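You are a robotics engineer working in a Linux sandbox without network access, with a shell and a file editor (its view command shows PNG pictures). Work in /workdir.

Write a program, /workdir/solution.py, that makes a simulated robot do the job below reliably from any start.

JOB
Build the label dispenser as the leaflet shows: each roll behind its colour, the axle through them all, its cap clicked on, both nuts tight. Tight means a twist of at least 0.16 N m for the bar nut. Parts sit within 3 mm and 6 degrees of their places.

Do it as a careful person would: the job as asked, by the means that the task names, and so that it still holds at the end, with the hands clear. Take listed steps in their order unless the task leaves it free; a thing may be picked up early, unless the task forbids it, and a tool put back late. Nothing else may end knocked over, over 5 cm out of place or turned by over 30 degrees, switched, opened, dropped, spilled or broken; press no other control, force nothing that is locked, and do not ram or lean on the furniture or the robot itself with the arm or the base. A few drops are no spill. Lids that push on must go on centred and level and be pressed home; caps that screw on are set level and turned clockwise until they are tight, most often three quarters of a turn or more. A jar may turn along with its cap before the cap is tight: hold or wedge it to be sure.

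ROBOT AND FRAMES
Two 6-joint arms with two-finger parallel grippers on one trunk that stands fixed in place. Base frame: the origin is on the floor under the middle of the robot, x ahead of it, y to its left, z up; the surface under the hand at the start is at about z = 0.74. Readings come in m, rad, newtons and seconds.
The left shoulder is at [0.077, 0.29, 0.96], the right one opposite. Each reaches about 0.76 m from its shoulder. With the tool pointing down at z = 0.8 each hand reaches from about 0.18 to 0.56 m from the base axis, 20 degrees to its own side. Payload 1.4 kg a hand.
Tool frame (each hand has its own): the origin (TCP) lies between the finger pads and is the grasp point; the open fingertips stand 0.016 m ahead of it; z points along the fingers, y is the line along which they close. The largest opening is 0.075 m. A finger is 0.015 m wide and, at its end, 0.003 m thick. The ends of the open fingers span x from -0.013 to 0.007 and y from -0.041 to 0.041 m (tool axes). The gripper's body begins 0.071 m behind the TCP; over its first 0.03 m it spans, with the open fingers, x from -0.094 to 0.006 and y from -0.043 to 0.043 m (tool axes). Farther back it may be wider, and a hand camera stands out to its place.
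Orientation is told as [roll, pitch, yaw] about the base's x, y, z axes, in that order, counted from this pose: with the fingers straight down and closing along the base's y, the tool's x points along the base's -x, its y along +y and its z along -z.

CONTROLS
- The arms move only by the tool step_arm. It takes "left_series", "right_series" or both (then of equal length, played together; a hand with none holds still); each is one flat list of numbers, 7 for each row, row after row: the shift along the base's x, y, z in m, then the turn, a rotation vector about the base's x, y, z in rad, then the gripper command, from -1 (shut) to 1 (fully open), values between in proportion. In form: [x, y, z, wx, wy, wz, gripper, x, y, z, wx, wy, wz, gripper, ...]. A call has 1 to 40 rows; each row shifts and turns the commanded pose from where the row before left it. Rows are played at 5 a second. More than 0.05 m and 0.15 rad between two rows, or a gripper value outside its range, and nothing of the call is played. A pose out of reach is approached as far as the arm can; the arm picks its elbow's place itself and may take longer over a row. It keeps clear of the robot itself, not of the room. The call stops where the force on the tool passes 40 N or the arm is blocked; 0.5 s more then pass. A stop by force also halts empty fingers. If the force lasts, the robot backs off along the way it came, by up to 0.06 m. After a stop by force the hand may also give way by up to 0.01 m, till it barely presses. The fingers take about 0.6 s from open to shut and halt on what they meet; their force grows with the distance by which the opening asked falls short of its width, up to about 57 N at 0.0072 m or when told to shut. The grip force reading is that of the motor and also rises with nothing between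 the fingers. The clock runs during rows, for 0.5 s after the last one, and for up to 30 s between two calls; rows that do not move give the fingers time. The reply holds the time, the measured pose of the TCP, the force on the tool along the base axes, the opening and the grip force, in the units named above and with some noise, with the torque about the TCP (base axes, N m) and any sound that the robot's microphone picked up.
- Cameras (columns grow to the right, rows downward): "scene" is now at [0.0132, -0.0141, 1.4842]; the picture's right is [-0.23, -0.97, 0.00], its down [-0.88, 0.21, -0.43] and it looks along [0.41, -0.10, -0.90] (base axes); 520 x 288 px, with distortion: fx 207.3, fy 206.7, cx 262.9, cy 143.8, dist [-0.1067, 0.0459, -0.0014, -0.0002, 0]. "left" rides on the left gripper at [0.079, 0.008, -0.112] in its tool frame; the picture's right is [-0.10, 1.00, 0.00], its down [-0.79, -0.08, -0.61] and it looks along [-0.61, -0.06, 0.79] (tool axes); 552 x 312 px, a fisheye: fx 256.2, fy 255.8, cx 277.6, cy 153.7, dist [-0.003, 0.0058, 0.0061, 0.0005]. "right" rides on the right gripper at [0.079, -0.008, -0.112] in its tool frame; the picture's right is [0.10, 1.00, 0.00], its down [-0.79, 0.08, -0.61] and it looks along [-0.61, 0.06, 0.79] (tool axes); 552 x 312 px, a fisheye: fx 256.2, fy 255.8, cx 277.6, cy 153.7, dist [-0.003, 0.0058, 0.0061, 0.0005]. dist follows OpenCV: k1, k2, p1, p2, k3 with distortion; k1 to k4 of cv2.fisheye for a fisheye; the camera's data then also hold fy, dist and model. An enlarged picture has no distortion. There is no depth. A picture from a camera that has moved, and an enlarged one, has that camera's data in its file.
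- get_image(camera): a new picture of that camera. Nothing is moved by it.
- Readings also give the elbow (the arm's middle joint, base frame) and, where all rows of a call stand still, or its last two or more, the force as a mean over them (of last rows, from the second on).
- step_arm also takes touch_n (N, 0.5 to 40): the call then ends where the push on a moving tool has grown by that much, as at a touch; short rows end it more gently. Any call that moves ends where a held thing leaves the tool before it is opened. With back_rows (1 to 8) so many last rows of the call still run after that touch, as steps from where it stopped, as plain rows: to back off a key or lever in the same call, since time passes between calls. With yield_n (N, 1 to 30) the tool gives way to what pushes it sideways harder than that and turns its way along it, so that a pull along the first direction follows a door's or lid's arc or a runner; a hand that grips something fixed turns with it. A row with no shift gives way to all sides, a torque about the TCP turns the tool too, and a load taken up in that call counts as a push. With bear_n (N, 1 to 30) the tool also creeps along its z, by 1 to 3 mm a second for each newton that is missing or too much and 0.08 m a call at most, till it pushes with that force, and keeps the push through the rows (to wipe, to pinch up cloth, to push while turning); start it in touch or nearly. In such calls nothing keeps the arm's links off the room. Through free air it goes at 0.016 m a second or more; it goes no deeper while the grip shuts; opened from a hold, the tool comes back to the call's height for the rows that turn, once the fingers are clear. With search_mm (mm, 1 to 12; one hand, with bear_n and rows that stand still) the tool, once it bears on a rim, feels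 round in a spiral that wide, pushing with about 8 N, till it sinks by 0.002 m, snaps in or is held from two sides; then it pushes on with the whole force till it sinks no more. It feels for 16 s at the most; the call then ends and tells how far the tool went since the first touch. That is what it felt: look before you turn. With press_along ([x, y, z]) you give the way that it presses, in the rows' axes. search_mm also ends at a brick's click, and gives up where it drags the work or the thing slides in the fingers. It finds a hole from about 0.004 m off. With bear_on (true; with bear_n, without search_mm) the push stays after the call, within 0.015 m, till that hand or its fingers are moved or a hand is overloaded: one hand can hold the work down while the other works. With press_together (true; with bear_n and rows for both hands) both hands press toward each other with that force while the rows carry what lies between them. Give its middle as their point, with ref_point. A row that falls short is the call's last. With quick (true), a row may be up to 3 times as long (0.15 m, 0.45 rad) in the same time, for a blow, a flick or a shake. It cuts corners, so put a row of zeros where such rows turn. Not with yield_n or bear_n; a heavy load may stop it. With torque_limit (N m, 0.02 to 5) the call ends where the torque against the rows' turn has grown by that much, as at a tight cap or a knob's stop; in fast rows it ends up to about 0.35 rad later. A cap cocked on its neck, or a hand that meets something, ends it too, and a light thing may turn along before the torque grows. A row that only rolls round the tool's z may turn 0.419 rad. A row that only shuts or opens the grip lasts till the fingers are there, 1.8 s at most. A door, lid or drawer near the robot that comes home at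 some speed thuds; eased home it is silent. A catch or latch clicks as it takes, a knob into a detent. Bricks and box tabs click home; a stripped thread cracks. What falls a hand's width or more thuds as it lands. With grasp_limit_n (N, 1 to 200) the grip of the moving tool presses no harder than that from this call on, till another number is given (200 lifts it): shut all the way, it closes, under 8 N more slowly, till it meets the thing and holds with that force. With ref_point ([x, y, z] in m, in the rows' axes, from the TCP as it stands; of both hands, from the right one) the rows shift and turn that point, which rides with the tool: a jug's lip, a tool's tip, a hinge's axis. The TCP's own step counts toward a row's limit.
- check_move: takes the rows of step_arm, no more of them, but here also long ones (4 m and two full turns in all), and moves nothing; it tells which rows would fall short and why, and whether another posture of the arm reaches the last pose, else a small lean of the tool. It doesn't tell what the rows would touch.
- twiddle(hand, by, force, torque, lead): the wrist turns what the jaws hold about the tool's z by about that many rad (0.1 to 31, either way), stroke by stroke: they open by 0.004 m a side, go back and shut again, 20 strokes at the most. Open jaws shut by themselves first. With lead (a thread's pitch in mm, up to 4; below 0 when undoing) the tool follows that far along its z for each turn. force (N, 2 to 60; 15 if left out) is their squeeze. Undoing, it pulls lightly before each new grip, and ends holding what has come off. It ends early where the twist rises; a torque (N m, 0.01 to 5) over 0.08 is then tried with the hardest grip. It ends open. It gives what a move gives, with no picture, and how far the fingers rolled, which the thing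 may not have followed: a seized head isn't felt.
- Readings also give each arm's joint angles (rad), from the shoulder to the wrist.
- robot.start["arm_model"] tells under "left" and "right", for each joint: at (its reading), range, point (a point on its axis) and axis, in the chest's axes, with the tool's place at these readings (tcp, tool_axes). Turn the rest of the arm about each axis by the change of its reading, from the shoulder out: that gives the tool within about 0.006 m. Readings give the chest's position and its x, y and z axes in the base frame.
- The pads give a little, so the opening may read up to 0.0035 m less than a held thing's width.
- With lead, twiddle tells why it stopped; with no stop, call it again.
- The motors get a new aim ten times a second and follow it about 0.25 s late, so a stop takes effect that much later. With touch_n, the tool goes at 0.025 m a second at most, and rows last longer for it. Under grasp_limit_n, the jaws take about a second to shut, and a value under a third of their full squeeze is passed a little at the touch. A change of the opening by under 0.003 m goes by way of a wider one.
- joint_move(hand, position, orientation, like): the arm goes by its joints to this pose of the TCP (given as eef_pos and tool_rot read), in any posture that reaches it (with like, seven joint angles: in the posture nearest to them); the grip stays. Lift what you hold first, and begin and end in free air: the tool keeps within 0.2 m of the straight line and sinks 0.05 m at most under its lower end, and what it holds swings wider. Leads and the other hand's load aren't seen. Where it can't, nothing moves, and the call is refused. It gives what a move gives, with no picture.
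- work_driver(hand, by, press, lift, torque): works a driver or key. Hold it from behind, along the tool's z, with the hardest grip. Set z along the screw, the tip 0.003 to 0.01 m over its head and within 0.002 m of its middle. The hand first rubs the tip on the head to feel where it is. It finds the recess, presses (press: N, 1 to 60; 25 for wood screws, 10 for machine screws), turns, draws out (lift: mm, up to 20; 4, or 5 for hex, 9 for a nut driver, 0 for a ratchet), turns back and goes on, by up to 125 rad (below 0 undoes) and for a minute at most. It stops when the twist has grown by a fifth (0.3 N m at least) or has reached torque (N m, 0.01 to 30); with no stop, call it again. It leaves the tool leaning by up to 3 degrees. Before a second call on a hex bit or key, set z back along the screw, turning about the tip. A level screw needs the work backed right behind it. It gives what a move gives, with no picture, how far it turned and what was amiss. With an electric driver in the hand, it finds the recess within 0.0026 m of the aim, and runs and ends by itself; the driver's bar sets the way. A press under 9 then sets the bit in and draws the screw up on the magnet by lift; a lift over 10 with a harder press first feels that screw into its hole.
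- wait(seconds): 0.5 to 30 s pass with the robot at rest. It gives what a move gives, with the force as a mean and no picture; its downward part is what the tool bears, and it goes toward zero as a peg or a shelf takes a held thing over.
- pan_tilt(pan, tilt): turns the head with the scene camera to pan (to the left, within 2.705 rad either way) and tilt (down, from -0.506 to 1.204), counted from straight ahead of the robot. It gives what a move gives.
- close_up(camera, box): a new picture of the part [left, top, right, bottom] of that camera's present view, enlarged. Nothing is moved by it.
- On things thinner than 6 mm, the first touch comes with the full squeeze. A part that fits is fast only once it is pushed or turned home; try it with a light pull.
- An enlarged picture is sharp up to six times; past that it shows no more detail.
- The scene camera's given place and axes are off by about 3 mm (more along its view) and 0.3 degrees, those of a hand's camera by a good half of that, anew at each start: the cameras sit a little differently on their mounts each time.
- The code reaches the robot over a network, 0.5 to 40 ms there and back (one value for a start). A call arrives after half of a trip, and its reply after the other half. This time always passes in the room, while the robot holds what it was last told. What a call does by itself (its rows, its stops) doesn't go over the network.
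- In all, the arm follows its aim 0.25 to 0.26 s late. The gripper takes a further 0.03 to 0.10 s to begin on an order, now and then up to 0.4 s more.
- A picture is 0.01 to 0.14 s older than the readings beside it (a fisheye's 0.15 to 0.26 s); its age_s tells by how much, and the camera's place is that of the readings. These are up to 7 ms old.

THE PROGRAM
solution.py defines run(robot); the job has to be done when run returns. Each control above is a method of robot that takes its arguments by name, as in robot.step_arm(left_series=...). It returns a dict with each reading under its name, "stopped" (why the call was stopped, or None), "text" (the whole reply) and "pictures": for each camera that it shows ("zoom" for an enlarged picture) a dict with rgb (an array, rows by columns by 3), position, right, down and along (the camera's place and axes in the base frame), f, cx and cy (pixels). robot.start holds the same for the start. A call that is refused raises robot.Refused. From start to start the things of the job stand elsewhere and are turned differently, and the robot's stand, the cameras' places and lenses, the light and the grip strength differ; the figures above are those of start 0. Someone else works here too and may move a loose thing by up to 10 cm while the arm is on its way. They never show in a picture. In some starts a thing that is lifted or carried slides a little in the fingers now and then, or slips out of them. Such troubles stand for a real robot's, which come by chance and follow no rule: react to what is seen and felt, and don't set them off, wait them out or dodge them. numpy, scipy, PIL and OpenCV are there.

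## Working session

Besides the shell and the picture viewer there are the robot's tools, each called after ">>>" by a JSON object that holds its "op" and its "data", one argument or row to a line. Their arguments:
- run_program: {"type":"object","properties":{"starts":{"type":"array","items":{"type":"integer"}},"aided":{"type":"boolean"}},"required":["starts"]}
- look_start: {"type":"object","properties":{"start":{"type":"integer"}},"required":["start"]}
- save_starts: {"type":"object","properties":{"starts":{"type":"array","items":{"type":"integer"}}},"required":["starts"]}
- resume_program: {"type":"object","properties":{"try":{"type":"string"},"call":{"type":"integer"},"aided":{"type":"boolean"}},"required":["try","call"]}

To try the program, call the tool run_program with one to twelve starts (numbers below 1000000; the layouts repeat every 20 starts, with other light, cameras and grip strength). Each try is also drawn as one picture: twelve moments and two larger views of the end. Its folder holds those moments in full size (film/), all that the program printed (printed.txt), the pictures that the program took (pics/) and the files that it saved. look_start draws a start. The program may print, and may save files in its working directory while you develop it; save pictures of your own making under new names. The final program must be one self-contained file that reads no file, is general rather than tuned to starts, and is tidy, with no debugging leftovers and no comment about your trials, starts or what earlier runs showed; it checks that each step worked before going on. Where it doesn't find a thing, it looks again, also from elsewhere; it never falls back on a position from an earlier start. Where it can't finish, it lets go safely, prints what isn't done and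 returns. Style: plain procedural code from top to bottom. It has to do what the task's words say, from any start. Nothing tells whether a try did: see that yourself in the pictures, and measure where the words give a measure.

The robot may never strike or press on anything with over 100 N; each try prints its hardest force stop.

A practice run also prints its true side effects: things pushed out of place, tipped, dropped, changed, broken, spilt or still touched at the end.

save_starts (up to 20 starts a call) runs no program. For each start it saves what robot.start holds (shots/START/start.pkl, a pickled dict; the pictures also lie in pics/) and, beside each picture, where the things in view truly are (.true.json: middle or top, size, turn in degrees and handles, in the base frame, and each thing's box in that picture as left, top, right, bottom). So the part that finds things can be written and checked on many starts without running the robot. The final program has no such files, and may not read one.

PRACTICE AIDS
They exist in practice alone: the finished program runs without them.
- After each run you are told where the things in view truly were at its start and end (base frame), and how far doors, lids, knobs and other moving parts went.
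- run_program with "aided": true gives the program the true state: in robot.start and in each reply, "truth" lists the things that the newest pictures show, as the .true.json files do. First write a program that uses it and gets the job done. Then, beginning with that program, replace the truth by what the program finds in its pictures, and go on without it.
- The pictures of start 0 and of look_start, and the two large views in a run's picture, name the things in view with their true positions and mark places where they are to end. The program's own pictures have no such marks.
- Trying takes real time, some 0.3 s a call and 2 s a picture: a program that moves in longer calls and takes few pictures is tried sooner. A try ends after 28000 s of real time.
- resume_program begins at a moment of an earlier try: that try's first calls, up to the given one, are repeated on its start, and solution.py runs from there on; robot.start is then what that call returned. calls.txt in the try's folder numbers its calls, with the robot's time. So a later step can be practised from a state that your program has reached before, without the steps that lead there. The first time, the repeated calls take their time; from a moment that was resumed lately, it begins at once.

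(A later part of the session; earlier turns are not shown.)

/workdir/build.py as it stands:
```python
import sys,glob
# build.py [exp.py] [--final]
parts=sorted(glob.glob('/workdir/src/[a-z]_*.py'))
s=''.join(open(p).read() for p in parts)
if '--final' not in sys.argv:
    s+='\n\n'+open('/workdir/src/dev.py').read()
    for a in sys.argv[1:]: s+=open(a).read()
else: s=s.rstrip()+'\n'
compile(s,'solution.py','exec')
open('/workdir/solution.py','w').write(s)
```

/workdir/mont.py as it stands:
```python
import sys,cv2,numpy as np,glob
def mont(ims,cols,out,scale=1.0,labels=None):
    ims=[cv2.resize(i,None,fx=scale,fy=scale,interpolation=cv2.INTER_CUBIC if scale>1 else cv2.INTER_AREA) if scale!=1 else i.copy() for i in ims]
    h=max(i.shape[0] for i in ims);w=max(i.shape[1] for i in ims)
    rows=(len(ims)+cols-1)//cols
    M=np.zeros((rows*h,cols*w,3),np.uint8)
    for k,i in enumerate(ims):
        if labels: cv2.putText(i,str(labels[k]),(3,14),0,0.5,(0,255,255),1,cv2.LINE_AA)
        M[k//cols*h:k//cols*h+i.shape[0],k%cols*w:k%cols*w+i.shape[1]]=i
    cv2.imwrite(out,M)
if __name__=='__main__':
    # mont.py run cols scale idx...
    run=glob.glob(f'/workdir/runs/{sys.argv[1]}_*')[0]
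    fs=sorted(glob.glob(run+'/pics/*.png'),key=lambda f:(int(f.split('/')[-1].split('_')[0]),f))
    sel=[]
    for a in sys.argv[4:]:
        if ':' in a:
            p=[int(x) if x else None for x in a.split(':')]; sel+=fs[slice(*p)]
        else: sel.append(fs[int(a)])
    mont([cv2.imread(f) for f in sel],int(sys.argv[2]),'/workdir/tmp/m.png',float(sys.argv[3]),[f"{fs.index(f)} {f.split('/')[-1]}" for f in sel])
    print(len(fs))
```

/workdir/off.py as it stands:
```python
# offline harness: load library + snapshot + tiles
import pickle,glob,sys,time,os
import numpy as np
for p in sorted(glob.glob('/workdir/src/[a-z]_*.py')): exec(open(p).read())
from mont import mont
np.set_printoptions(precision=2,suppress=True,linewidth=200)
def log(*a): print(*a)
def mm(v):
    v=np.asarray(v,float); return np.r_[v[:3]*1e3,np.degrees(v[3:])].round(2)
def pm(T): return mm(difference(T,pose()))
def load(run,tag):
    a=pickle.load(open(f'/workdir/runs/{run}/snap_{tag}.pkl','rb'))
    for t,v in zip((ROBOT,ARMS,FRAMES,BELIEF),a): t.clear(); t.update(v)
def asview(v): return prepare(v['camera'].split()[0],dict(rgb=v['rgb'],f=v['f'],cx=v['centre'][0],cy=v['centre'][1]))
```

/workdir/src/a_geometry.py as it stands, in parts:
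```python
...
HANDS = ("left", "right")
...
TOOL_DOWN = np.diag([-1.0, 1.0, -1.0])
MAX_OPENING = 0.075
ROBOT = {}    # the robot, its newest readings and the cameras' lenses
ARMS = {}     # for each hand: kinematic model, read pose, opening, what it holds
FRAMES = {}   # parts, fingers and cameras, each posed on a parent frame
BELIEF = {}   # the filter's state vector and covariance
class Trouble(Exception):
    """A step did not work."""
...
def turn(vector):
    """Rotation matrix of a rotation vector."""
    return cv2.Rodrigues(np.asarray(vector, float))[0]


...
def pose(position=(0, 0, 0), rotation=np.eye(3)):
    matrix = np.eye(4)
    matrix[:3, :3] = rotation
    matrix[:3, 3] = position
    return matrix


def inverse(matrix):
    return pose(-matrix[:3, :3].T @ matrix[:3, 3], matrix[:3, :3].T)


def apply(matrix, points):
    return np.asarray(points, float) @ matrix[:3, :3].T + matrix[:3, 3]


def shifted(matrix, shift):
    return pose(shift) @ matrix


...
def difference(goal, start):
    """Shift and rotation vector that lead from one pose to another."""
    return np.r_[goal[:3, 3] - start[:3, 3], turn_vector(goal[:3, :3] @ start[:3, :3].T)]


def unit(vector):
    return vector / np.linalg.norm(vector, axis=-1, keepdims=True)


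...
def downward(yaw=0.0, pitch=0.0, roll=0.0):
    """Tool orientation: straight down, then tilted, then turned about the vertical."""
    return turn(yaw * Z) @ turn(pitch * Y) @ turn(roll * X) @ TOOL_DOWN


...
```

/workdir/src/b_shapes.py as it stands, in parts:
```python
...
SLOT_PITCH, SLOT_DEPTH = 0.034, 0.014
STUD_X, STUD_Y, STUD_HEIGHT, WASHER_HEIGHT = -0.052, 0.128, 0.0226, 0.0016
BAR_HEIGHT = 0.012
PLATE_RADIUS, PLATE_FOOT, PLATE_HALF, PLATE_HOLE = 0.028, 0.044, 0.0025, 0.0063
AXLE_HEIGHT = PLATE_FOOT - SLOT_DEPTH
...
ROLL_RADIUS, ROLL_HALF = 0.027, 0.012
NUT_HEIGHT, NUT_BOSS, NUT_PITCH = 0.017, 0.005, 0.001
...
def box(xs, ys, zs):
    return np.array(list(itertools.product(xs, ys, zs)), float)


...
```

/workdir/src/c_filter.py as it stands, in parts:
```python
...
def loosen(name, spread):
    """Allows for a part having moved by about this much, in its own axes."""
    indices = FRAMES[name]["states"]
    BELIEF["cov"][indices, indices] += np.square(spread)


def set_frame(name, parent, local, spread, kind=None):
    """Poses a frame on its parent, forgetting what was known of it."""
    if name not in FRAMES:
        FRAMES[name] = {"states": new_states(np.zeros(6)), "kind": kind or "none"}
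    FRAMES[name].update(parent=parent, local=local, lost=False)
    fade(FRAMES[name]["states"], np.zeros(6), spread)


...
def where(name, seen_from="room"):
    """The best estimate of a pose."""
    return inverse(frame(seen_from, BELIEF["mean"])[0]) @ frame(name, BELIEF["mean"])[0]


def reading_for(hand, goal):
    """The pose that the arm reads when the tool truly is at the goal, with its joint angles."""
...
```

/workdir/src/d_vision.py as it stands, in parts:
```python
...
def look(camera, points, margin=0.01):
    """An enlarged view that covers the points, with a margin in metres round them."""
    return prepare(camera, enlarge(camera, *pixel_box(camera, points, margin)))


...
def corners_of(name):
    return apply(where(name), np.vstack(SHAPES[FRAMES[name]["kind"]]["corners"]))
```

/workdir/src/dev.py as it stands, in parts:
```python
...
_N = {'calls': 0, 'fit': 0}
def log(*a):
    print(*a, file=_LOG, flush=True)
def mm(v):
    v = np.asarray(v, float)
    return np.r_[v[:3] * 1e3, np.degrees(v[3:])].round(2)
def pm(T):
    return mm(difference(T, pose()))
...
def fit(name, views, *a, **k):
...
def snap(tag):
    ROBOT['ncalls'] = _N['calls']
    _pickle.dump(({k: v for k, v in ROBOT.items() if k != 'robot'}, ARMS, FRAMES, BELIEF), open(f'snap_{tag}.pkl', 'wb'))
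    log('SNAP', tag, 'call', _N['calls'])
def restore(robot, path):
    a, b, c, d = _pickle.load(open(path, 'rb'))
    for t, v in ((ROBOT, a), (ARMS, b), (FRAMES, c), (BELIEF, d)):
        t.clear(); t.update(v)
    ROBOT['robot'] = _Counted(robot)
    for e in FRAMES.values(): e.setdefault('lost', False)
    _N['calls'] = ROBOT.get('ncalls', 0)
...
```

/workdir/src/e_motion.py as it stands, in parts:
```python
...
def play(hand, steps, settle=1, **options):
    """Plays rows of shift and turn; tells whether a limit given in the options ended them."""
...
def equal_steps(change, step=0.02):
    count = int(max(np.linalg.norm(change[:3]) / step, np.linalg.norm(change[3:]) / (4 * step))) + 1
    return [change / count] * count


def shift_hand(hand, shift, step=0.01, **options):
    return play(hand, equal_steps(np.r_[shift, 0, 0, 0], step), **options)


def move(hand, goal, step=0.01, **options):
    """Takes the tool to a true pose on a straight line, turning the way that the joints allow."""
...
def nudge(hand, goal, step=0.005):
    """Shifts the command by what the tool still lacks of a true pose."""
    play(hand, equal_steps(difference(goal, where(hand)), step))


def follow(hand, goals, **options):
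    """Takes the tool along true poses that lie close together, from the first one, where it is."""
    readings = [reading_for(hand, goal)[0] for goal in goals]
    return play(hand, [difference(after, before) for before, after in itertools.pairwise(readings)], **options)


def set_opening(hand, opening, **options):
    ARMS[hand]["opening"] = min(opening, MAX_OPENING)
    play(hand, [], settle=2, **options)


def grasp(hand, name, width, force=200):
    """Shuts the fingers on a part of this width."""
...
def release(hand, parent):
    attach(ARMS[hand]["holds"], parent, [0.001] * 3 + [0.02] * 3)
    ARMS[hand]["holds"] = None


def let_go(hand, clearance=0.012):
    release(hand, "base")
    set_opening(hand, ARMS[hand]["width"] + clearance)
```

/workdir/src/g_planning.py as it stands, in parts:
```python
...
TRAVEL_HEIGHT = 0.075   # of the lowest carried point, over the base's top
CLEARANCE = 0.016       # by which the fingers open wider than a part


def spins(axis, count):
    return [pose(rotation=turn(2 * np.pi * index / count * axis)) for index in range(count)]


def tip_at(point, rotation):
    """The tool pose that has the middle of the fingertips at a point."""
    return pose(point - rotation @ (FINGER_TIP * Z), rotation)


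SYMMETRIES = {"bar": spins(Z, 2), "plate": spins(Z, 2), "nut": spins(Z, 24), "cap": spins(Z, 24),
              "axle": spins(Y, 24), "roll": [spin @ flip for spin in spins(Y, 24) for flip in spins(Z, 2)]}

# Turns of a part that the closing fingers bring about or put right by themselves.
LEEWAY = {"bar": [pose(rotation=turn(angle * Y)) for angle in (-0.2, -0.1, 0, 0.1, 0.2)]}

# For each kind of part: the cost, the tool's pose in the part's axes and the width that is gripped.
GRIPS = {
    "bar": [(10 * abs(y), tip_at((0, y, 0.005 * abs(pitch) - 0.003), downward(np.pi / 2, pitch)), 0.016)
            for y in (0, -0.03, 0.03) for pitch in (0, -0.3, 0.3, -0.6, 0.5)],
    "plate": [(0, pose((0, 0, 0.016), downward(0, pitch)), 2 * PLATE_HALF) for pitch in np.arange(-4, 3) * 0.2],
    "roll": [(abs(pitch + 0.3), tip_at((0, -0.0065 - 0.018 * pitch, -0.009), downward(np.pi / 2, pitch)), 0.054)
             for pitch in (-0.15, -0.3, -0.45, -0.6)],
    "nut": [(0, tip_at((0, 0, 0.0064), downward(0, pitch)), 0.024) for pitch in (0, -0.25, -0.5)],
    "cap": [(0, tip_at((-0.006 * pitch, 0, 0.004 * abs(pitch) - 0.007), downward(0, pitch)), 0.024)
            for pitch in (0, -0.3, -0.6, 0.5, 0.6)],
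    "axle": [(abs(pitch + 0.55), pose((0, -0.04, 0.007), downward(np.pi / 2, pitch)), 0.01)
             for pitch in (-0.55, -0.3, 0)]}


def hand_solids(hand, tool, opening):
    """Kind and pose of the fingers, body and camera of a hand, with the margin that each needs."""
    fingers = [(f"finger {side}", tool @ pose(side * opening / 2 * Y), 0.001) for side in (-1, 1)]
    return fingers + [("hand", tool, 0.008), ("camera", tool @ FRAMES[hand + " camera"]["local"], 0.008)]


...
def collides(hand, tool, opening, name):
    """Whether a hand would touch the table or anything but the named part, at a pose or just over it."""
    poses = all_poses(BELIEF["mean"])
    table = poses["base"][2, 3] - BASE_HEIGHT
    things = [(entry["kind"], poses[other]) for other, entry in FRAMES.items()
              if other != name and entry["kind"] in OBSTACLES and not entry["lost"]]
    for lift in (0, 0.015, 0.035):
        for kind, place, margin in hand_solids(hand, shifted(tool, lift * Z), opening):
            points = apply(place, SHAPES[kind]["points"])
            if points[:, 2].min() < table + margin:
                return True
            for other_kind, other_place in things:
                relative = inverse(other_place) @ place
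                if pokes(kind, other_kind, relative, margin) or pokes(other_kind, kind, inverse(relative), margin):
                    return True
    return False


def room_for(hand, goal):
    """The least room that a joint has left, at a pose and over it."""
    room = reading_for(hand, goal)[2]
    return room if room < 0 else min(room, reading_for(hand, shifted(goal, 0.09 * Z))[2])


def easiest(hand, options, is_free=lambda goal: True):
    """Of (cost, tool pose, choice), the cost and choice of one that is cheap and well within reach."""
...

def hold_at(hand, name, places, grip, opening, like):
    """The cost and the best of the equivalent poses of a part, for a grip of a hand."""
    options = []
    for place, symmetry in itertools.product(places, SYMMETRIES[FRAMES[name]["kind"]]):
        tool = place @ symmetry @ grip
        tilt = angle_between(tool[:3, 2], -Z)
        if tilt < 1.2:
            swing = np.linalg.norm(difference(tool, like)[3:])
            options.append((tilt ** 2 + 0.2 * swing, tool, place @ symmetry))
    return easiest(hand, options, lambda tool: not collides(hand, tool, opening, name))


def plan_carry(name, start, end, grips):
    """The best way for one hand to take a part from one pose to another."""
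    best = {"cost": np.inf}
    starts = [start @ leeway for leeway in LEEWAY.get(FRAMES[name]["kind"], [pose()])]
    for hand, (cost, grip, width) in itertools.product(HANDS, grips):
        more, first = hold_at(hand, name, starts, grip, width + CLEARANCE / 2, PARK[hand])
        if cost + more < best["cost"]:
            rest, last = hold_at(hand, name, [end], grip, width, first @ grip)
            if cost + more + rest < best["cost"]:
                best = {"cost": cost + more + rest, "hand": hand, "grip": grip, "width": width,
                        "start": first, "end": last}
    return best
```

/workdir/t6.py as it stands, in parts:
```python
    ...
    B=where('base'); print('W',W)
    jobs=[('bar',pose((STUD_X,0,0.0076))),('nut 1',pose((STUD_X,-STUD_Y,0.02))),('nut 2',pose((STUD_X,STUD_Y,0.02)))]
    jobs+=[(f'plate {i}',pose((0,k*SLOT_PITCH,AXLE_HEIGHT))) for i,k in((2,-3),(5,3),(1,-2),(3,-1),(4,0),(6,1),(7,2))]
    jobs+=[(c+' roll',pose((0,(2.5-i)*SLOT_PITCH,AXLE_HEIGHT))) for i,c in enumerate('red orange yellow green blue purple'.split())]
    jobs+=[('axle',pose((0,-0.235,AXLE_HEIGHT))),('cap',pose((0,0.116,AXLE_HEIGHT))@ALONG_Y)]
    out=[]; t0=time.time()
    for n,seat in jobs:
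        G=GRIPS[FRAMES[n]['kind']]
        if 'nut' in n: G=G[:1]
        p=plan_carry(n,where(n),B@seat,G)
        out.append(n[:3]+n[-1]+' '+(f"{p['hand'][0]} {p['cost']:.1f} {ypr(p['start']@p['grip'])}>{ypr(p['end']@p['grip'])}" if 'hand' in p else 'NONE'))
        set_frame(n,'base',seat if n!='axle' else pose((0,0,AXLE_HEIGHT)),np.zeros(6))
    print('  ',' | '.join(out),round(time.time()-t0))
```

```bash
cd /workdir; python3 - <<'EOF'
p='/workdir/src/g_planning.py'; s=open(p).read()
s=s.replace('''CLEARANCE = 0.016       # by which the fingers open wider than a part
''','''CLEARANCE = 0.016       # by which the fingers open wider than a part
PARK = {"left": pose((0.25, 0.48, 0.97), downward()), "right": pose((0.25, -0.48, 0.97), downward())}
OTHER = {"left": "right", "right": "left"}
''')
open(p,'w').write(s)
EOF
cat > src/h_handling.py <<'EOF'


# ---------------------------------------------------------------- travelling and looking

def hang(hand, rotation):
    """How far the hand, with what it holds, reaches below its tool point when turned this way."""
    names = [name for name, entry in FRAMES.items() if entry["parent"] == hand]
    points = apply(inverse(where(hand)), np.vstack([corners_of(name) for name in names]))
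    return -(points @ rotation[2]).min()


def lifted(hand, goal):
    """The pose over a goal in which the hand clears everything on the table."""
    height = where("base")[2, 3] + TRAVEL_HEIGHT + hang(hand, goal[:3, :3])
    return shifted(goal, max(height - goal[2, 3], 0) * Z)


def rise(hand):
    height = lifted(hand, where(hand))[2, 3] - where(hand)[2, 3]
    if height > 0.005:
        shift_hand(hand, height * Z, 0.015)


def travel(hand, goal):
    """Takes the hand up and across to the travelling height over a goal, the other one out of the way."""
    other = OTHER[hand]
    rise(hand)
    way = np.linspace(where(hand)[:3, 3], lifted(hand, goal)[:3, 3], 10)
    if not ARMS[other]["holds"] and np.linalg.norm(way - where(other)[:3, 3], axis=1).min() < 0.24:
        rise(other)
        move(other, PARK[other], 0.035)
    move(hand, lifted(hand, goal), 0.025 if ARMS[hand]["holds"] else 0.035)


def viewpoint(hand, target, distance, best_yaw=0.0, best_pitch=0.0):
    """A pose within reach from which the hand's camera sees a point just past the fingertips."""
    options = []
    for yaw, pitch in itertools.product(np.arange(-6, 7) * np.pi / 12, (0, -0.3, -0.6, -0.9)):
        rotation = downward(yaw, pitch)
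        goal = lifted(hand, pose(target - rotation @ (-0.02 * X + distance * Z), rotation))
        options.append((abs(yaw - best_yaw) + abs(pitch - best_pitch), goal, goal))
    goal = easiest(hand, options)[1]
    if goal is None:
        raise Trouble(f"the {hand} camera cannot be brought into place")
    return goal


def observe(camera, *names, near=None, margin=0.012):
    """Takes one enlarged picture and fits parts to it; tells whether the first of them was found."""
    view = look(camera, corners_of(names[0]) if near is None else near, margin)
    return [fit(name, [view]) for name in names][0]


def calibrate(hand):
    """Finds the arm's errors by looking at the base, and the camera's by looking at the fingers."""
    for yaw, distance in ((0, 0.16), (1.2, 0.1), (-1.2, 0.1)):
        travel(hand, viewpoint(hand, where("base")[:3, 3], distance, yaw))
        if not observe(hand, "base"):
            raise Trouble(f"the {hand} camera does not find the base")
    tips = apply(where(hand), box((0,), (-0.045, 0.045), (-0.03, 0.016)))
    observe(hand, hand + " finger -1", hand + " finger 1", near=tips, margin=0.004)


def watch(hand):
    """Brings an idle hand's camera to its own side of the base, to look along the row of slots."""
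    yaw = np.pi / 2 if hand == "right" else -np.pi / 2
    goal = viewpoint(hand, apply(where("base"), 0.04 * Z), 0.38, yaw, -0.9)
    if np.linalg.norm(difference(goal, where(hand))[:3]) > 0.02:
        ARMS[hand]["opening"] = MAX_OPENING
        travel(hand, goal)
        observe(hand, "base", margin=0.005)


def steer(hand, goal, check, tolerance, tries=4):
    """Looks and corrects till the tool is at the pose that goal() gives; returns the miss."""
    for attempt in range(tries + 1):
        check()
        error = difference(goal(), where(hand))
        miss = max(np.linalg.norm(error[:2]), abs(error[2]) / 2, 0.04 * np.linalg.norm(error[3:]))
        if miss < tolerance or attempt == tries:
            return miss
        nudge(hand, goal())


# ---------------------------------------------------------------- picking and placing

def pick(name, plan):
    """Grips a part as planned and lifts it."""
    hand = plan["hand"]
    symmetry = inverse(where(name)) @ plan["start"]

    def over(height):
        return shifted(where(name) @ symmetry @ plan["grip"], height * Z)

    def check():
        if not observe(hand, name):
            FRAMES[name]["lost"] = True
            raise Trouble(f"the {name} is not where it was")

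    ARMS[hand]["opening"] = min(plan["width"] + CLEARANCE, MAX_OPENING)
    travel(hand, over(0))
    loosen(name, [0.002, 0.002, 0.0005, 0.01, 0.01, 0.03])
    check()
    move(hand, over(0.035), 0.02)
    steer(hand, lambda: over(0.035), check, 0.002)
    nudge(hand, over(0), 0.01)
    steer(hand, lambda: over(0), lambda: observe(hand, name), 0.001, 2)
    set_frame(name, "room", where(name) @ symmetry, np.zeros(6))
    grasp(hand, name, plan["width"])
    rise(hand)


def tool_for(hand, seat, height=0.0):
    """The tool pose that puts the held part at a height over a seat on the base."""
    return where("base") @ shifted(seat, height * Z) @ where(hand, ARMS[hand]["holds"])


def allow_slide(hand, shift):
    """Allows for the held part having slid and turned between the pads."""
    name = ARMS[hand]["holds"]
    across, closing, along, point = where(hand, name)[:3].T
    modes = shift * np.array([np.r_[across, 0, 0, 0], np.r_[along, 0, 0, 0],
                              40 * np.r_[np.cross(point, closing), closing]])
    BELIEF["cov"][np.ix_(FRAMES[name]["states"], FRAMES[name]["states"])] += modes.T @ modes


def check_hold(hand, seat, slide=0.0002):
    """Finds the seat and the held part anew, with the cameras of both hands."""
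    name = ARMS[hand]["holds"]
    around = np.vstack([apply(where("base"), seat[:3, 3] * (1, 1, 0) + box((-0.05, 0.05), (-0.05, 0.05), (0,))),
                        corners_of(name)])
    views = [look(hand, around, 0.003), look(OTHER[hand], corners_of(name), 0.012)]
    fit("base", views[:1])
    allow_slide(hand, slide)
    if not fit(name, views, 0.65):
        allow_slide(hand, 0.004)
        if not fit(name, views):
            raise Trouble(f"the {name} is not seen between the fingers")


def height_over(name, seat):
    return where(name, "base")[2, 3] - seat[2, 3]


def lower(hand, seat, entry):
    """Lowers the held part till something bears it; tells how far the command has gone beyond that."""
    name, excess = ARMS[hand]["holds"], 0.0
    while excess < 0.0055 and height_over(name, seat) > -0.005:
        height, before = height_over(name, seat), ARMS[hand]["read"][2, 3]
        step = difference(tool_for(hand, seat), where(hand))
        if np.linalg.norm(step[:2]) < 0.0007 or excess > 0.003:
            step[:] = 0
        step[2] = -np.clip(height - 0.006, 0.004, 0.012) if height < entry - 0.004 else -0.004
        play(hand, equal_steps(step, 0.003))
        excess = max(0.0, 0.9 * excess - step[2] - before + ARMS[hand]["read"][2, 3])
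        check_hold(hand, seat)
    return excess


def place(hand, seat, entry):
    """Sets the held part on a seat of the base, steering it in from the height of the entry."""
    name = ARMS[hand]["holds"]
    travel(hand, tool_for(hand, seat))
    watch(OTHER[hand])
    for aside in (0, 0, 0.001, -0.001):
        aim = shifted(seat, aside * Y)
        check_hold(hand, seat, 0.002)
        move(hand, tool_for(hand, aim, entry + 0.008), 0.02)
        steer(hand, lambda: tool_for(hand, aim, entry + 0.003), lambda: check_hold(hand, seat), 0.0006)
        excess = lower(hand, aim, entry)
        if height_over(name, seat) < 0.004:
            shift_hand(hand, (excess - 0.002) * Z)
            return
        shift_hand(hand, (entry + 0.02 - height_over(name, seat) + excess) * Z)
    raise Trouble(f"the {name} does not go into its seat")
EOF
python3 t6.py
```

```text
W (0.332, -0.15)
   barr r 0.3 y90t6>y90t0 | nut1 NONE | nut2 l 0.5 y-0t0>y45t0 | pla2 r 0.4 y-0t23>y-0t23 | pla5 l 0.4 y-0t23>y-0t23 | pla1 r 0.2 y-0t11>y-0t11 | pla3 r 0.7 y-0t23>y-0t23 | pla4 r 1.0 y-0t34>y-0t34 | pla6 l 0.9 y-0t23>y-0t23 | pla7 l 0.4 y-0t23>y-0t23 | redl r 1.1 y-90t17>y90t17 | oral r 1.1 y-90t17>y90t17 | yell r 1.1 y-90t17>y90t17 | grel r 1.1 y-90t17>y90t17 | blul r 1.1 y-90t17>y90t17 | purl r 1.1 y-90t17>y90t17 | axle r 1.4 y90t0>y90t0 | capp l 2.4 y75t34>y-90t56 10
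W (0.332, 0)
   barr l 0.5 y-92t18>y-90t17 | nut1 l 1.2 y15t0>y45t0 | nut2 l 0.2 y-0t0>y-0t0 | pla2 l 0.7 y-0t23>y-0t23 | pla5 l 0.1 y-0t11>y-0t11 | pla1 l 0.4 y-0t23>y-0t23 | pla3 l 0.4 y-0t11>y-0t11 | pla4 l 0.1 y-0t11>y-0t11 | pla6 l 0.1 y-0t11>y-0t11 | pla7 l 0.1 y-0t11>y-0t11 | redl r 1.2 y-90t17>y90t17 | oral r 0.5 y90t17>y90t17 | yell r 0.5 y90t17>y90t17 | grel r 0.5 y90t17>y90t17 | blul r 1.1 y-90t17>y90t17 | purl r 0.5 y90t17>y90t17 | axle r 0.7 y90t17>y90t17 | capp l 2.2 y-0t34>y90t56 9
W (0.382, -0.15)
   barr r 0.4 y90t11>y90t0 | nut1 NONE | nut2 l 1.1 y90t0>y45t0 | pla2 r 0.4 y-0t23>y-0t23 | pla5 l 0.4 y-0t23>y-0t23 | pla1 r 0.4 y-0t23>y-0t23 | pla3 r 0.8 y-0t34>y-0t34 | pla4 l 1.4 y-0t46>y-0t46 | pla6 l 0.8 y-0t34>y-0t34 | pla7 l 0.7 y-0t23>y-0t23 | redl r 1.1 y-90t17>y90t17 | oral r 1.1 y-90t17>y90t17 | yell r 1.1 y-90t17>y90t17 | grel r 1.1 y-90t17>y90t17 | blul r 1.1 y-90t17>y90t17 | purl r 1.1 y-90t17>y90t17 | axle r 1.5 y90t0>y90t0 | capp l 2.2 y75t34>y-90t56 10
W (0.382, 0)
   barr l 0.6 y-94t21>y-90t17 | nut1 NONE | nut2 l 0.6 y-75t0>y-75t0 | pla2 l 0.8 y-0t34>y-0t34 | pla5 l 0.1 y-0t11>y-0t11 | pla1 l 0.5 y-0t23>y-0t23 | pla3 l 0.4 y-0t23>y-0t23 | pla4 l 0.4 y-0t11>y-0t11 | pla6 l 0.2 y-0t11>y-0t11 | pla7 l 0.1 y-0t11>y-0t11 | redl r 1.2 y-90t17>y95t23 | oral r 0.6 y90t17>y95t23 | yell r 0.5 y90t17>y90t17 | grel r 0.5 y90t17>y90t17 | blul r 1.1 y-90t17>y90t17 | purl r 0.5 y90t17>y90t17 | axle r 0.9 y90t32>y90t32 | capp l 2.1 y-0t34>y90t56 10
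W (0.432, -0.1)
   barr r 0.9 y94t21>y90t17 | nut1 NONE | nut2 l 1.5 y105t0>y60t0 | pla2 r 1.4 y-0t46>y-0t46 | pla5 l 0.4 y-0t23>y-0t23 | pla1 r 0.8 y-0t34>y-0t34 | pla3 l 1.4 y-0t46>y-0t46 | pla4 l 0.8 y-0t34>y-0t34 | pla6 l 0.8 y-0t34>y-0t34 | pla7 l 0.4 y-0t23>y-0t23 | redl r 1.2 y-90t17>y95t23 | oral r 0.6 y95t23>y95t23 | yell r 1.1 y-90t17>y90t17 | grel r 0.5 y90t17>y90t17 | blul r 1.2 y-95t23>y90t17 | purl r 1.2 y-95t23>y90t17 | axle r 1.6 y90t17>y90t17 | capp l 2.9 y90t34>y-90t56 10
W (0.432, 0)
   barr l 1.1 y-98t36>y-90t34 | nut1 NONE | nut2 l 1.4 y120t0>y60t0 | pla2 l 0.8 y-0t34>y-0t34 | pla5 l 0.1 y-0t11>y-0t11 | pla1 l 0.8 y-0t34>y-0t34 | pla3 l 0.5 y-0t23>y-0t23 | pla4 l 0.4 y-0t23>y-0t23 | pla6 l 0.4 y-0t23>y-0t23 | pla7 l 0.3 y-0t11>y-0t11 | redl r 1.2 y-90t17>y95t23 | oral r 0.6 y95t23>y95t23 | yell r 0.6 y90t17>y95t23 | grel r 0.6 y90t17>y95t23 | blul r 1.3 y-95t23>y95t23 | purl r 0.6 y95t23>y90t17 | axle r 1.2 y90t32>y90t32 | capp l 2.1 y-0t34>y90t56 9
W (0.432, 0.05)
   barr l 0.9 y-94t21>y-90t17 | nut1 NONE | nut2 l 1.3 y-90t0>y-90t0 | pla2 l 0.7 y-0t23>y-0t23 | pla5 l 0.1 y-0t11>y-0t11 | pla1 l 0.4 y-0t23>y-0t23 | pla3 l 0.4 y-0t23>y-0t23 | pla4 l 0.4 y-0t11>y-0t11 | pla6 l 0.2 y-0t11>y-0t11 | pla7 l 0.1 y-0t11>y-0t11 | redl NONE | oral r 1.3 y95t23>y95t23 | yell r 0.6 y90t17>y95t23 | grel r 0.6 y90t17>y95t23 | blul r 1.3 y-95t23>y95t23 | purl r 0.6 y95t23>y95t23 | axle NONE | capp l 1.8 y-0t34>y90t56 9
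```

```bash
cd /workdir; python3 - <<'EOF'
p='/workdir/src/g_planning.py'; s=open(p).read()
a=s.index('SYMMETRIES ='); b=s.index('def hand_solids')
s=s[:a]+'''SYMMETRIES = {"bar": spins(Z, 2), "plate": spins(Z, 2), "nut": spins(Z, 24), "cap": spins(Z, 24),
              "axle": spins(Y, 24), "roll": spins(Y, 24)}

# Turns of a part that the closing fingers bring about or put right by themselves.
LEEWAY = {"bar": [pose(rotation=turn(angle * Y)) for angle in (-0.2, -0.1, 0, 0.1, 0.2)]}

# Ways to grip: the cost, the tool's pose in the part's axes and the width between the fingers.
GRIPS = {
    "bar": [(10 * abs(y), tip_at((0, y, 0.005 * abs(pitch) - 0.003), downward(np.pi / 2, pitch)), 0.016)
            for y in (0, -0.03, 0.03) for pitch in (0, -0.3, 0.3, -0.6, 0.5)],
    "plate": [(0, pose((0, 0, 0.016), downward(0, pitch)), 2 * PLATE_HALF) for pitch in np.arange(-4, 3) * 0.2],
    "roll": [(abs(pitch + 0.3), side @ tip_at((0, -0.0065 - 0.018 * pitch, -0.009), downward(np.pi / 2, pitch)),
              2 * ROLL_RADIUS) for side in spins(Z, 2) for pitch in (-0.15, -0.3, -0.45, -0.6)],
    "nut": [(0, tip_at((0, 0, 0.0064), downward(0, pitch)), 0.024) for pitch in (0, -0.25, -0.5)],
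    "cap": [(0, tip_at((-0.006 * pitch, 0, 0.005 * abs(pitch) - 0.007), downward(0, pitch)), 0.024)
            for pitch in (0, -0.4, -0.75, 0.6)],
    "axle": [(0, pose((0, -0.04, 0.007), downward(yaw, pitch)), 0.01)
             for yaw in (-np.pi / 2, np.pi / 2) for pitch in (-0.7, -0.5, -0.25, 0, 0.25)],
    "knob": [(0, pose((0, -0.114, 0.005), downward(yaw, pitch)), 0.024)
             for yaw, pitch in ((np.pi / 2, -0.7), (np.pi / 2, -0.6), (-np.pi / 2, 0), (-np.pi / 2, 0.3))]}


'''+s[b:]
s=s.replace('''            if points[:, 2].min() < table + margin:''','''            if points[:, 2].min() < table + (0.023 if kind in ("hand", "camera") else margin):''')
s=s.replace('''def hold_at(hand, name, places, grip, opening, like):
    """The cost and the best of the equivalent poses of a part, for a grip of a hand."""
    options = []''','''def hold_at(hand, name, places, grip, opening, like, onward=0.0):
    """The cost and the best of the equivalent poses of a part, for a grip of a hand."""
    def is_free(tool):
        pushed = shifted(tool, onward * where("base")[:3, 1])
        return not collides(hand, tool, opening, name) and (not onward or room_for(hand, pushed) > 0.1)

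    options = []''')
s=s.replace("return easiest(hand, options, lambda tool: not collides(hand, tool, opening, name))","return easiest(hand, options, is_free)")
s=s.replace('''def plan_carry(name, start, end, grips):
    """The best way for one hand to take a part from one pose to another."""''','''def plan_carry(name, start, end, grips, onward=0.0):
    """The best way for one hand to take a part from one pose to another, and onward along the slots."""''')
s=s.replace("[end], grip, width, first @ grip)","[end], grip, width, first @ grip, onward)")
open(p,'w').write(s)
p='/workdir/t6.py'; s=open(p).read()
s=s.replace("('axle',pose((0,-0.235,AXLE_HEIGHT))),","('axle',pose((0,-0.235,AXLE_HEIGHT))),('knob',pose((0,-0.002,AXLE_HEIGHT))),")
s=s.replace("""        G=GRIPS[FRAMES[n]['kind']]
""","""        G=GRIPS[n if n=='knob' else FRAMES[n]['kind']]
        on=0.14 if n=='axle' else 0
        if n=='knob': n='axle'
""").replace("B@seat,G)","B@seat,G,on)").replace("seat if n!='axle' else pose((0,0,AXLE_HEIGHT))","shifted(seat,on*Y)").replace("    jobs+=[(f'plate","    for i,k in((2,-3),(5,3),(1,-2),(3,-1),(4,0),(6,1),(7,2)): set_frame(f'plate {i}','base',pose((0,k*SLOT_PITCH,AXLE_HEIGHT)),np.zeros(6))\n    0 and [(f'plate").replace("('nut 2',pose((STUD_X,STUD_Y,0.02)))]","('nut 2',pose((STUD_X,STUD_Y,0.02)))][:0]; set_frame('bar','base',pose((STUD_X,0,0.0076)),np.zeros(6))")
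open(p,'w').write(s)
EOF
python3 t6.py
```

```text
W (0.332, -0.15)
   redl NONE | oral r 0.9 y90t17>y90t17 | yell NONE | grel r 1.1 y85t23>y90t17 | blul r 1.6 y-90t17>y-85t23 | purl r 1.4 y-90t17>y-90t17 | axle r 0.8 y-90t14>y-90t14 | axle r 0.3 y-90t0>y-90t0 | capp l 2.4 y75t34>y-90t56 7
W (0.332, 0)
   redl r 1.3 y85t23>y90t17 | oral r 0.5 y90t17>y90t17 | yell r 0.5 y90t17>y90t17 | grel r 0.5 y90t17>y90t17 | blul r 1.0 y90t17>y90t17 | purl r 0.5 y90t17>y90t17 | axle r 0.4 y90t14>y90t14 | axle r 1.6 y-90t17>y-95t23 | capp l 2.2 y75t34>y-90t56 7
W (0.382, -0.15)
   redl NONE | oral r 0.8 y90t17>y90t17 | yell NONE | grel r 1.0 y90t17>y90t17 | blul r 1.5 y-90t17>y-90t17 | purl r 1.3 y-90t17>y-90t17 | axle r 0.8 y-90t14>y-86t21 | axle r 0.3 y-90t0>y-90t0 | capp l 2.2 y75t34>y-90t56 7
W (0.382, 0)
   redl r 1.2 y90t17>y95t23 | oral r 0.6 y90t17>y95t23 | yell r 0.5 y90t17>y90t17 | grel r 0.5 y90t17>y90t17 | blul r 0.9 y90t17>y90t17 | purl r 0.5 y90t17>y90t17 | axle r 0.8 y90t29>y90t29 | axle r 1.5 y-90t17>y-90t17 | capp l 2.1 y-0t43>y90t47 7
W (0.432, -0.1)
   redl NONE | oral r 0.6 y95t23>y95t23 | yell r 1.2 y90t17>y90t17 | grel r 0.5 y90t17>y90t17 | blul NONE | purl r 1.2 y95t23>y90t17 | axle r 1.0 y-90t14>y-86t21 | axle r 0.6 y-85t23>y-90t17 | capp l 2.9 y90t34>y-90t56 8
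W (0.432, 0)
   redl r 1.1 y90t17>y95t23 | oral r 0.6 y95t23>y95t23 | yell r 0.6 y90t17>y95t23 | grel r 0.6 y90t17>y95t23 | blul r 1.0 y95t23>y95t23 | purl r 0.6 y95t23>y90t17 | axle r 1.4 y90t29>y90t29 | axle r 1.3 y-90t17>y-90t17 | capp l 2.1 y-0t43>y90t47 8
W (0.432, 0.05)
   redl NONE | oral r 1.3 y95t23>y95t23 | yell r 0.6 y90t17>y95t23 | grel r 0.6 y90t17>y95t23 | blul r 0.7 y95t23>y95t23 | purl r 0.6 y95t23>y95t23 | axle r 1.5 y90t40>y90t40 | axle l 1.9 y-90t60>y-90t30 | capp l 1.8 y-0t43>y90t47 8
```

```bash
cd /workdir; python3 - <<'EOF'
p='/workdir/src/g_planning.py'; s=open(p).read()
a=s.index(''',
    "knob": ['''); b=s.index('def hand_solids')
s=s[:a]+'}\n\n\n'+s[b:]
s=s.replace('''def plan_carry(name, start, end, grips, onward=0.0):
    """The best way for one hand to take a part from one pose to another, and onward along the slots."""''','''def plan_carry(name, start, end, grips, hands=HANDS, onward=0.0):
    """The best way for one hand to take a part from one pose to another, and onward along the slots."""''')
s=s.replace("itertools.product(HANDS, grips)","itertools.product(hands, grips)")
s+='''

def plan_route(name, seat, relays, grips, hands, onward):
    """The best way to a seat of the base, or to a relay where the part can be gripped anew."""
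    base = where("base")
    best = plan_carry(name, where(name), base @ seat, grips, hands, onward)
    least = best["cost"]
    for relay in relays:
        if least < 2.5:
            break
        rest = plan_carry(name, base @ relay, base @ seat, grips, hands, onward)["cost"]
        if rest + 1 < least:
            first = plan_carry(name, where(name), base @ relay, GRIPS[FRAMES[name]["kind"]])
            if first["cost"] + rest + 1 < least:
                best, least = {**first, "relay": True}, first["cost"] + rest + 1
    if least == np.inf:
        raise Trouble(f"no hand can take the {name} to its place")
    return best
'''
open(p,'w').write(s)
EOF
cat > src/j_assembly.py <<'EOF'


# ---------------------------------------------------------------- the steps of the leaflet

BAR_TOP = WASHER_HEIGHT + BAR_HEIGHT
BAR_SEAT = pose((STUD_X, 0, BAR_TOP - BAR_HEIGHT / 2))
STUDS = {"left": pose((STUD_X, STUD_Y, BAR_TOP)), "right": pose((STUD_X, -STUD_Y, BAR_TOP))}
SLOTS = [pose((0, index * SLOT_PITCH, AXLE_HEIGHT)) for index in range(3, -4, -1)]
CRADLES = [shifted(slot, -SLOT_PITCH / 2 * Y) for slot in SLOTS[:-1]]
ENTRY = {"bar": STUD_HEIGHT - WASHER_HEIGHT, "nut": 0.003, "plate": SLOT_DEPTH, "cap": 0.002,
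         "roll": PLATE_RADIUS + ROLL_RADIUS}
NUT_START = 0.0065   # height over the bar at which a nut rests on the stud's thread
NUT_GRIP_FORCE, NUT_TORQUE = 42, 0.22


def free(seats):
    """The seats that no part takes up."""
    places = [where(name, "base")[:3, 3] for name, entry in FRAMES.items()
              if entry["kind"] in ("plate", "roll", "nut", "cap") and not entry["lost"]]
    return [seat for seat in seats if np.linalg.norm(np.array(places) - seat[:3, 3], axis=1).min() > 0.012]


def leave(hand):
    """Lets the held part go, lifts the hand and looks where the part has come to rest."""
    name = ARMS[hand]["holds"]
    let_go(hand)
    rise(hand)
    view = look(hand, corners_of(name), 0.04)
    fit("base", [view])
    if not fit(name, [view]):
        FRAMES[name]["lost"] = True
        raise Trouble(f"the {name} is not where it was put")


def fetch(name, seat, relays=(), grips=None, hands=HANDS, onward=0.0):
    """Picks a part up with a grip that suits its seat; tells the hand and the seat as it is to be taken."""
    kind = FRAMES[name]["kind"]
    for _ in range(3):
        plan = plan_route(name, seat, free(relays), grips or GRIPS[kind], hands, onward)
        pick(name, plan)
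        end = inverse(where("base")) @ plan["end"]
        if "relay" not in plan:
            return plan["hand"], end
        place(plan["hand"], end, ENTRY[kind])
        leave(plan["hand"])
    raise Trouble(f"the {name} gets no nearer to its place")


def sits(name, seat, tolerance=0.003):
    """Whether a part is at a seat, with its axis the right way."""
    now, axis = where(name, "base"), 2 if FRAMES[name]["kind"] in ("nut", "cap") else 1
    along = abs(now[:3, axis] @ seat[:3, axis]) > np.cos(np.radians(6))
    return not FRAMES[name]["lost"] and along and np.linalg.norm(now[:3, 3] - seat[:3, 3]) < tolerance


def put_in(name, seat, relays=()):
    """Sets the bar, a plate or a roll in its place."""
    hand, end = fetch(name, seat, relays)
    place(hand, end, ENTRY[FRAMES[name]["kind"]])
    leave(hand)
    if not sits(name, seat, 0.004):
        raise Trouble(f"the {name} does not sit right")


def screw_on(name, hand):
    """Sets a nut on the stud of a hand's side and turns it clockwise, stroke by stroke, till it is tight."""
    stud, grip = STUDS[hand], GRIPS["nut"][0][1]

    def tool(yaw, height):
        return where("base") @ stud @ pose(height * Z, turn(yaw * Z)) @ grip

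    def check():
        view = look(hand, apply(where("base"), stud[:3, 3]), 0.06)
        fit("base", [view])
        if not fit(name, [view]):
            FRAMES[name]["lost"] = True
            raise Trouble(f"the {name} has left its stud")

    yaws = [yaw for yaw in np.arange(3, -3, -0.13) if reading_for(hand, tool(yaw, 0))[2] > 0.2]
    if len(yaws) < 8:
        raise Trouble(f"the {hand} hand cannot turn the {name}")
    relays = [shifted(stud, (y - stud[1, 3]) * Y) for y in (0, 0.04, -0.04, 0.08, -0.08)]
    fetch(name, shifted(stud, NUT_START * Z), relays, GRIPS["nut"][:1], [hand])
    place(hand, stud @ pose(NUT_START * Z, turn(yaws[2] * Z)), ENTRY["nut"])
    height, stroke = NUT_START, np.array(yaws[2:])
    release(hand, "base")
    for _ in range(30):
        heights = height + (stroke - stroke[0]) / (2 * np.pi) * NUT_PITCH
        stopped = follow(hand, map(tool, stroke, heights), torque_limit=NUT_TORQUE, grasp_limit_n=NUT_GRIP_FORCE)
        twist = ROBOT["last"][hand + "_moment"][2]
        set_opening(hand, 0.036)
        set_frame(name, "base", shifted(stud, heights[-1] * Z), [0.0003, 0.0003, 0.001, 0.02, 0.02, 0.001])
        check()
        height = height_over(name, stud)
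        log("STROKE", stopped, twist, height, pm(inverse(stud) @ where(name, "base")))
        if stopped and height < 0.0015:
            rise(hand)
            return
        stroke = np.array(yaws)
        now = np.argmin([np.linalg.norm(difference(tool(yaw, height), where(hand))[3:]) for yaw in yaws])
        nudge(hand, tool(yaws[now], height))
        follow(hand, [tool(yaw, height) for yaw in yaws[now::-1]])
        steer(hand, lambda: tool(yaws[0], height), check, 0.001, 2)
        set_opening(hand, 0, grasp_limit_n=NUT_GRIP_FORCE)
    raise Trouble(f"the {name} does not get tight")
EOF
python3 - <<'EOF'
p='/workdir/src/dev.py'; s=open(p).read()
s+='''

_nudge = nudge
def nudge(hand, goal, *a, **k):
    return _nudge(hand, goal, *a, **k)
def _wrap(fn):
    def g(*a, **k):
        t = _time.time()
        def sh(x): return pm(x) if isinstance(x, np.ndarray) and x.shape == (4, 4) else x if isinstance(x, (str, float, int)) else '.'
        log('>>', fn.__name__, *[sh(x) for x in a])
        r = fn(*a, **k)
        if fn.__name__ == 'plan_route': log('   plan', r['hand'], round(r['cost'], 2), 'relay' in r, 'from', pm(r['start'] @ r['grip'] @ pose(rotation=TOOL_DOWN)), 'to', pm(r['end'] @ r['grip'] @ pose(rotation=TOOL_DOWN)), round(_time.time() - t, 1))
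        if fn.__name__ in ('lower', 'steer'): log('  ', fn.__name__, '->', round(r * 1e3, 2))
        return r
    return g
for _f in ('plan_route', 'pick', 'place', 'lower', 'steer', 'leave', 'put_in', 'screw_on', 'watch'):
    if _f in globals(): globals()[_f] = _wrap(globals()[_f])
_check_hold = check_hold
def check_hold(hand, seat, *a):
    _check_hold(hand, seat, *a)
    log('      at', mm(difference(where(ARMS[hand]['holds'], 'base'), seat)))
_sits = sits
def sits(name, seat, *a):
    r = _sits(name, seat, *a); log('   sits', name, r, mm(difference(where(name, 'base'), seat))); return r
'''
open(p,'w').write(s)
EOF
cat > exp9.py <<'EOF'


def run(robot):
    restore(robot,'/workdir/runs/010_start3/snap_cal.pkl'); _N['calls']=28
    set_frame('leaflet','base',pose(),np.zeros(6),'leaflet')
    for n,p in(('nut 1',(0.1168,0.2747,-0.022)),('nut 2',(0.1092,0.327,-0.022))):
        set_frame(n,'room',where('base')@pose(p),[0.003,0.003,0.002,0.02,0.02,0.001],'nut')
    put_in('bar',BAR_SEAT); snap('bar')
    screw_on('nut 1','left'); snap('nut1')
    screw_on('nut 2','right'); snap('nut2')
    for name,k in(('plate 2',6),('plate 5',0),('plate 1',5),('plate 3',4),('plate 4',3),('plate 6',2),('plate 7',1)):
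        put_in(name,SLOTS[k],SLOTS); snap(name.replace(' ',''))
    for i,c in enumerate('red orange yellow green blue purple'.split()):
        put_in(c+' roll',CRADLES[i],CRADLES); snap(c)
EOF
python3 build.py exp9.py
```

```text
(no output)
```

>>> {"op": "resume_program", "data": {
  "try": "010_start3",
  "call": 28,
  "aided": true
}}

```text
start 3: the program crashed; ended at 49 s after 10 calls; force stops 0; side effects: ld bar is still touched; picture: runs/017_start3/film.png
truly, at the start (base frame, m): end plate middle [0.307, 0.332, 0.787], turned -90.0 degrees; divider middle [0.307, 0.406, 0.787], turned -90.0 degrees; divider middle [0.307, 0.184, 0.787], turned -90.0 degrees; divider middle [0.307, 0.295, 0.787], turned -90.0 degrees; divider middle [0.307, 0.369, 0.787], turned -90.0 degrees; divider middle [0.307, 0.258, 0.787], turned -90.0 degrees; end plate middle [0.307, 0.221, 0.787], turned -90.0 degrees; red label roll middle [0.282, -0.375, 0.779], turned -51.0 degrees; orange label roll middle [0.397, -0.215, 0.779], turned -51.0 degrees; yellow label roll middle [0.282, -0.295, 0.779], turned -51.0 degrees; green label roll middle [0.282, -0.215, 0.779], turned -51.0 degrees; blue label roll middle [0.397, -0.375, 0.779], turned -51.0 degrees; purple label roll middle [0.397, -0.295, 0.779], turned -51.0 degrees; axle middle [0.417, -0.004, 0.768], turned -19.0 degrees; guide bar middle [0.469, 0.0, 0.765], turned -90.0 degrees; axle cap middle [0.432, 0.16, 0.759], turned 33.0 degrees
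truly, at the end (base frame, m): end plate middle [0.307, 0.332, 0.787], turned -90.0 degrees; divider middle [0.307, 0.406, 0.787], turned -90.0 degrees; divider middle [0.307, 0.184, 0.787], turned -90.0 degrees; divider middle [0.307, 0.295, 0.787], turned -90.0 degrees; divider middle [0.307, 0.369, 0.787], turned -90.0 degrees; divider middle [0.307, 0.258, 0.787], turned -90.0 degrees; end plate middle [0.307, 0.221, 0.787], turned -90.0 degrees; red label roll middle [0.282, -0.375, 0.779], turned -8.0 degrees; orange label roll middle [0.397, -0.215, 0.779], turned -8.0 degrees; yellow label roll middle [0.282, -0.295, 0.779], turned -8.0 degrees; green label roll middle [0.282, -0.215, 0.779], turned -8.0 degrees; blue label roll middle [0.397, -0.375, 0.779], turned -8.0 degrees; purple label roll middle [0.397, -0.295, 0.779], turned -8.0 degrees; axle middle [0.417, -0.004, 0.768], turned -19.0 degrees; guide bar middle [0.279, -0.003, 0.853], turned -90.0 degrees; axle cap middle [0.432, 0.16, 0.759], turned 33.0 degrees
Traceback (most recent call last):
  File "solution.py", line 1428, in run
    put_in('bar',BAR_SEAT); snap('bar')
    ~~~~~~^^^^^^^^^^^^^^^^
  File "solution.py", line 1407, in g
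    r = fn(*a, **k)
  File "solution.py", line 1269, in put_in
    place(hand, end, ENTRY[FRAMES[name]["kind"]])
    ~~~~~^^^^^^^^^^^^^^^^^^^^^^^^^^^^^^^^^^^^^^^^
  File "solution.py", line 1407, in g
    r = fn(*a, **k)
  File "solution.py", line 1199, in place
    watch(OTHER[hand])
    ~~~~~^^^^^^^^^^^^^
  File "solution.py", line 1407, in g
    r = fn(*a, **k)
  File "solution.py", line 1102, in watch
    goal = viewpoint(hand, apply(where("base"), 0.04 * Z), 0.38, yaw, -0.9)
  File "solution.py", line 1079, in viewpoint
    raise Trouble(f"the {hand} camera cannot be brought into place")
<run_path>.Trouble: the left camera cannot be brought into place
```

```bash
cd /workdir; python3 - <<'EOF'
p='/workdir/src/h_handling.py'; s=open(p).read()
s=s.replace('''    options = []
    for yaw, pitch in itertools.product(np.arange(-6, 7)''','''    ahead = apply(FRAMES[hand + " camera"]["local"], distance * unit(Z - 0.26 * Y))
    options = []
    for yaw, pitch in itertools.product(np.arange(-6, 7)''').replace("target - rotation @ (-0.02 * X + distance * Z)","target - rotation @ ahead")
s=s.replace("((0, 0.16), (1.2, 0.1), (-1.2, 0.1))","((0, 0.29), (1.2, 0.23), (-1.2, 0.23))").replace("0.04 * Z), 0.38, yaw, -0.9)","0.04 * Z), 0.45, yaw, -0.9)")
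open(p,'w').write(s)
EOF
cat > t8.py <<'EOF'
exec(open('off.py').read())
load('010_start3','cal')
for e in FRAMES.values(): e['lost']=False
for W in [(0.332,-0.15),(0.332,0),(0.382,-0.15),(0.382,0),(0.432,-0.1),(0.432,0),(0.432,0.05)]:
    set_frame('base','room',pose((*W,0.771)),np.zeros(6))
    for h,yaw in(('left',-1.57),('right',1.57)):
        g=viewpoint(h,apply(where('base'),0.04*Z),0.45,yaw,-0.9)
        print(W,h,(g[:3,3]-where('base')[:3,3]).round(3),g[:3,2].round(2),round(reading_for(h,g)[2],2))
EOF
python3 t8.py
```

```text
(0.332, -0.15) left [0.01 0.3  0.15] [ 0.   -0.78 -0.62] 0.64Traceback (most recent call last):
  File "/workdir/t8.py", line 7, in <module>
    g=viewpoint(h,apply(where('base'),0.04*Z),0.45,yaw,-0.9)
  File "<string>", line 45, in viewpoint
Trouble: the right camera cannot be brought into place
```

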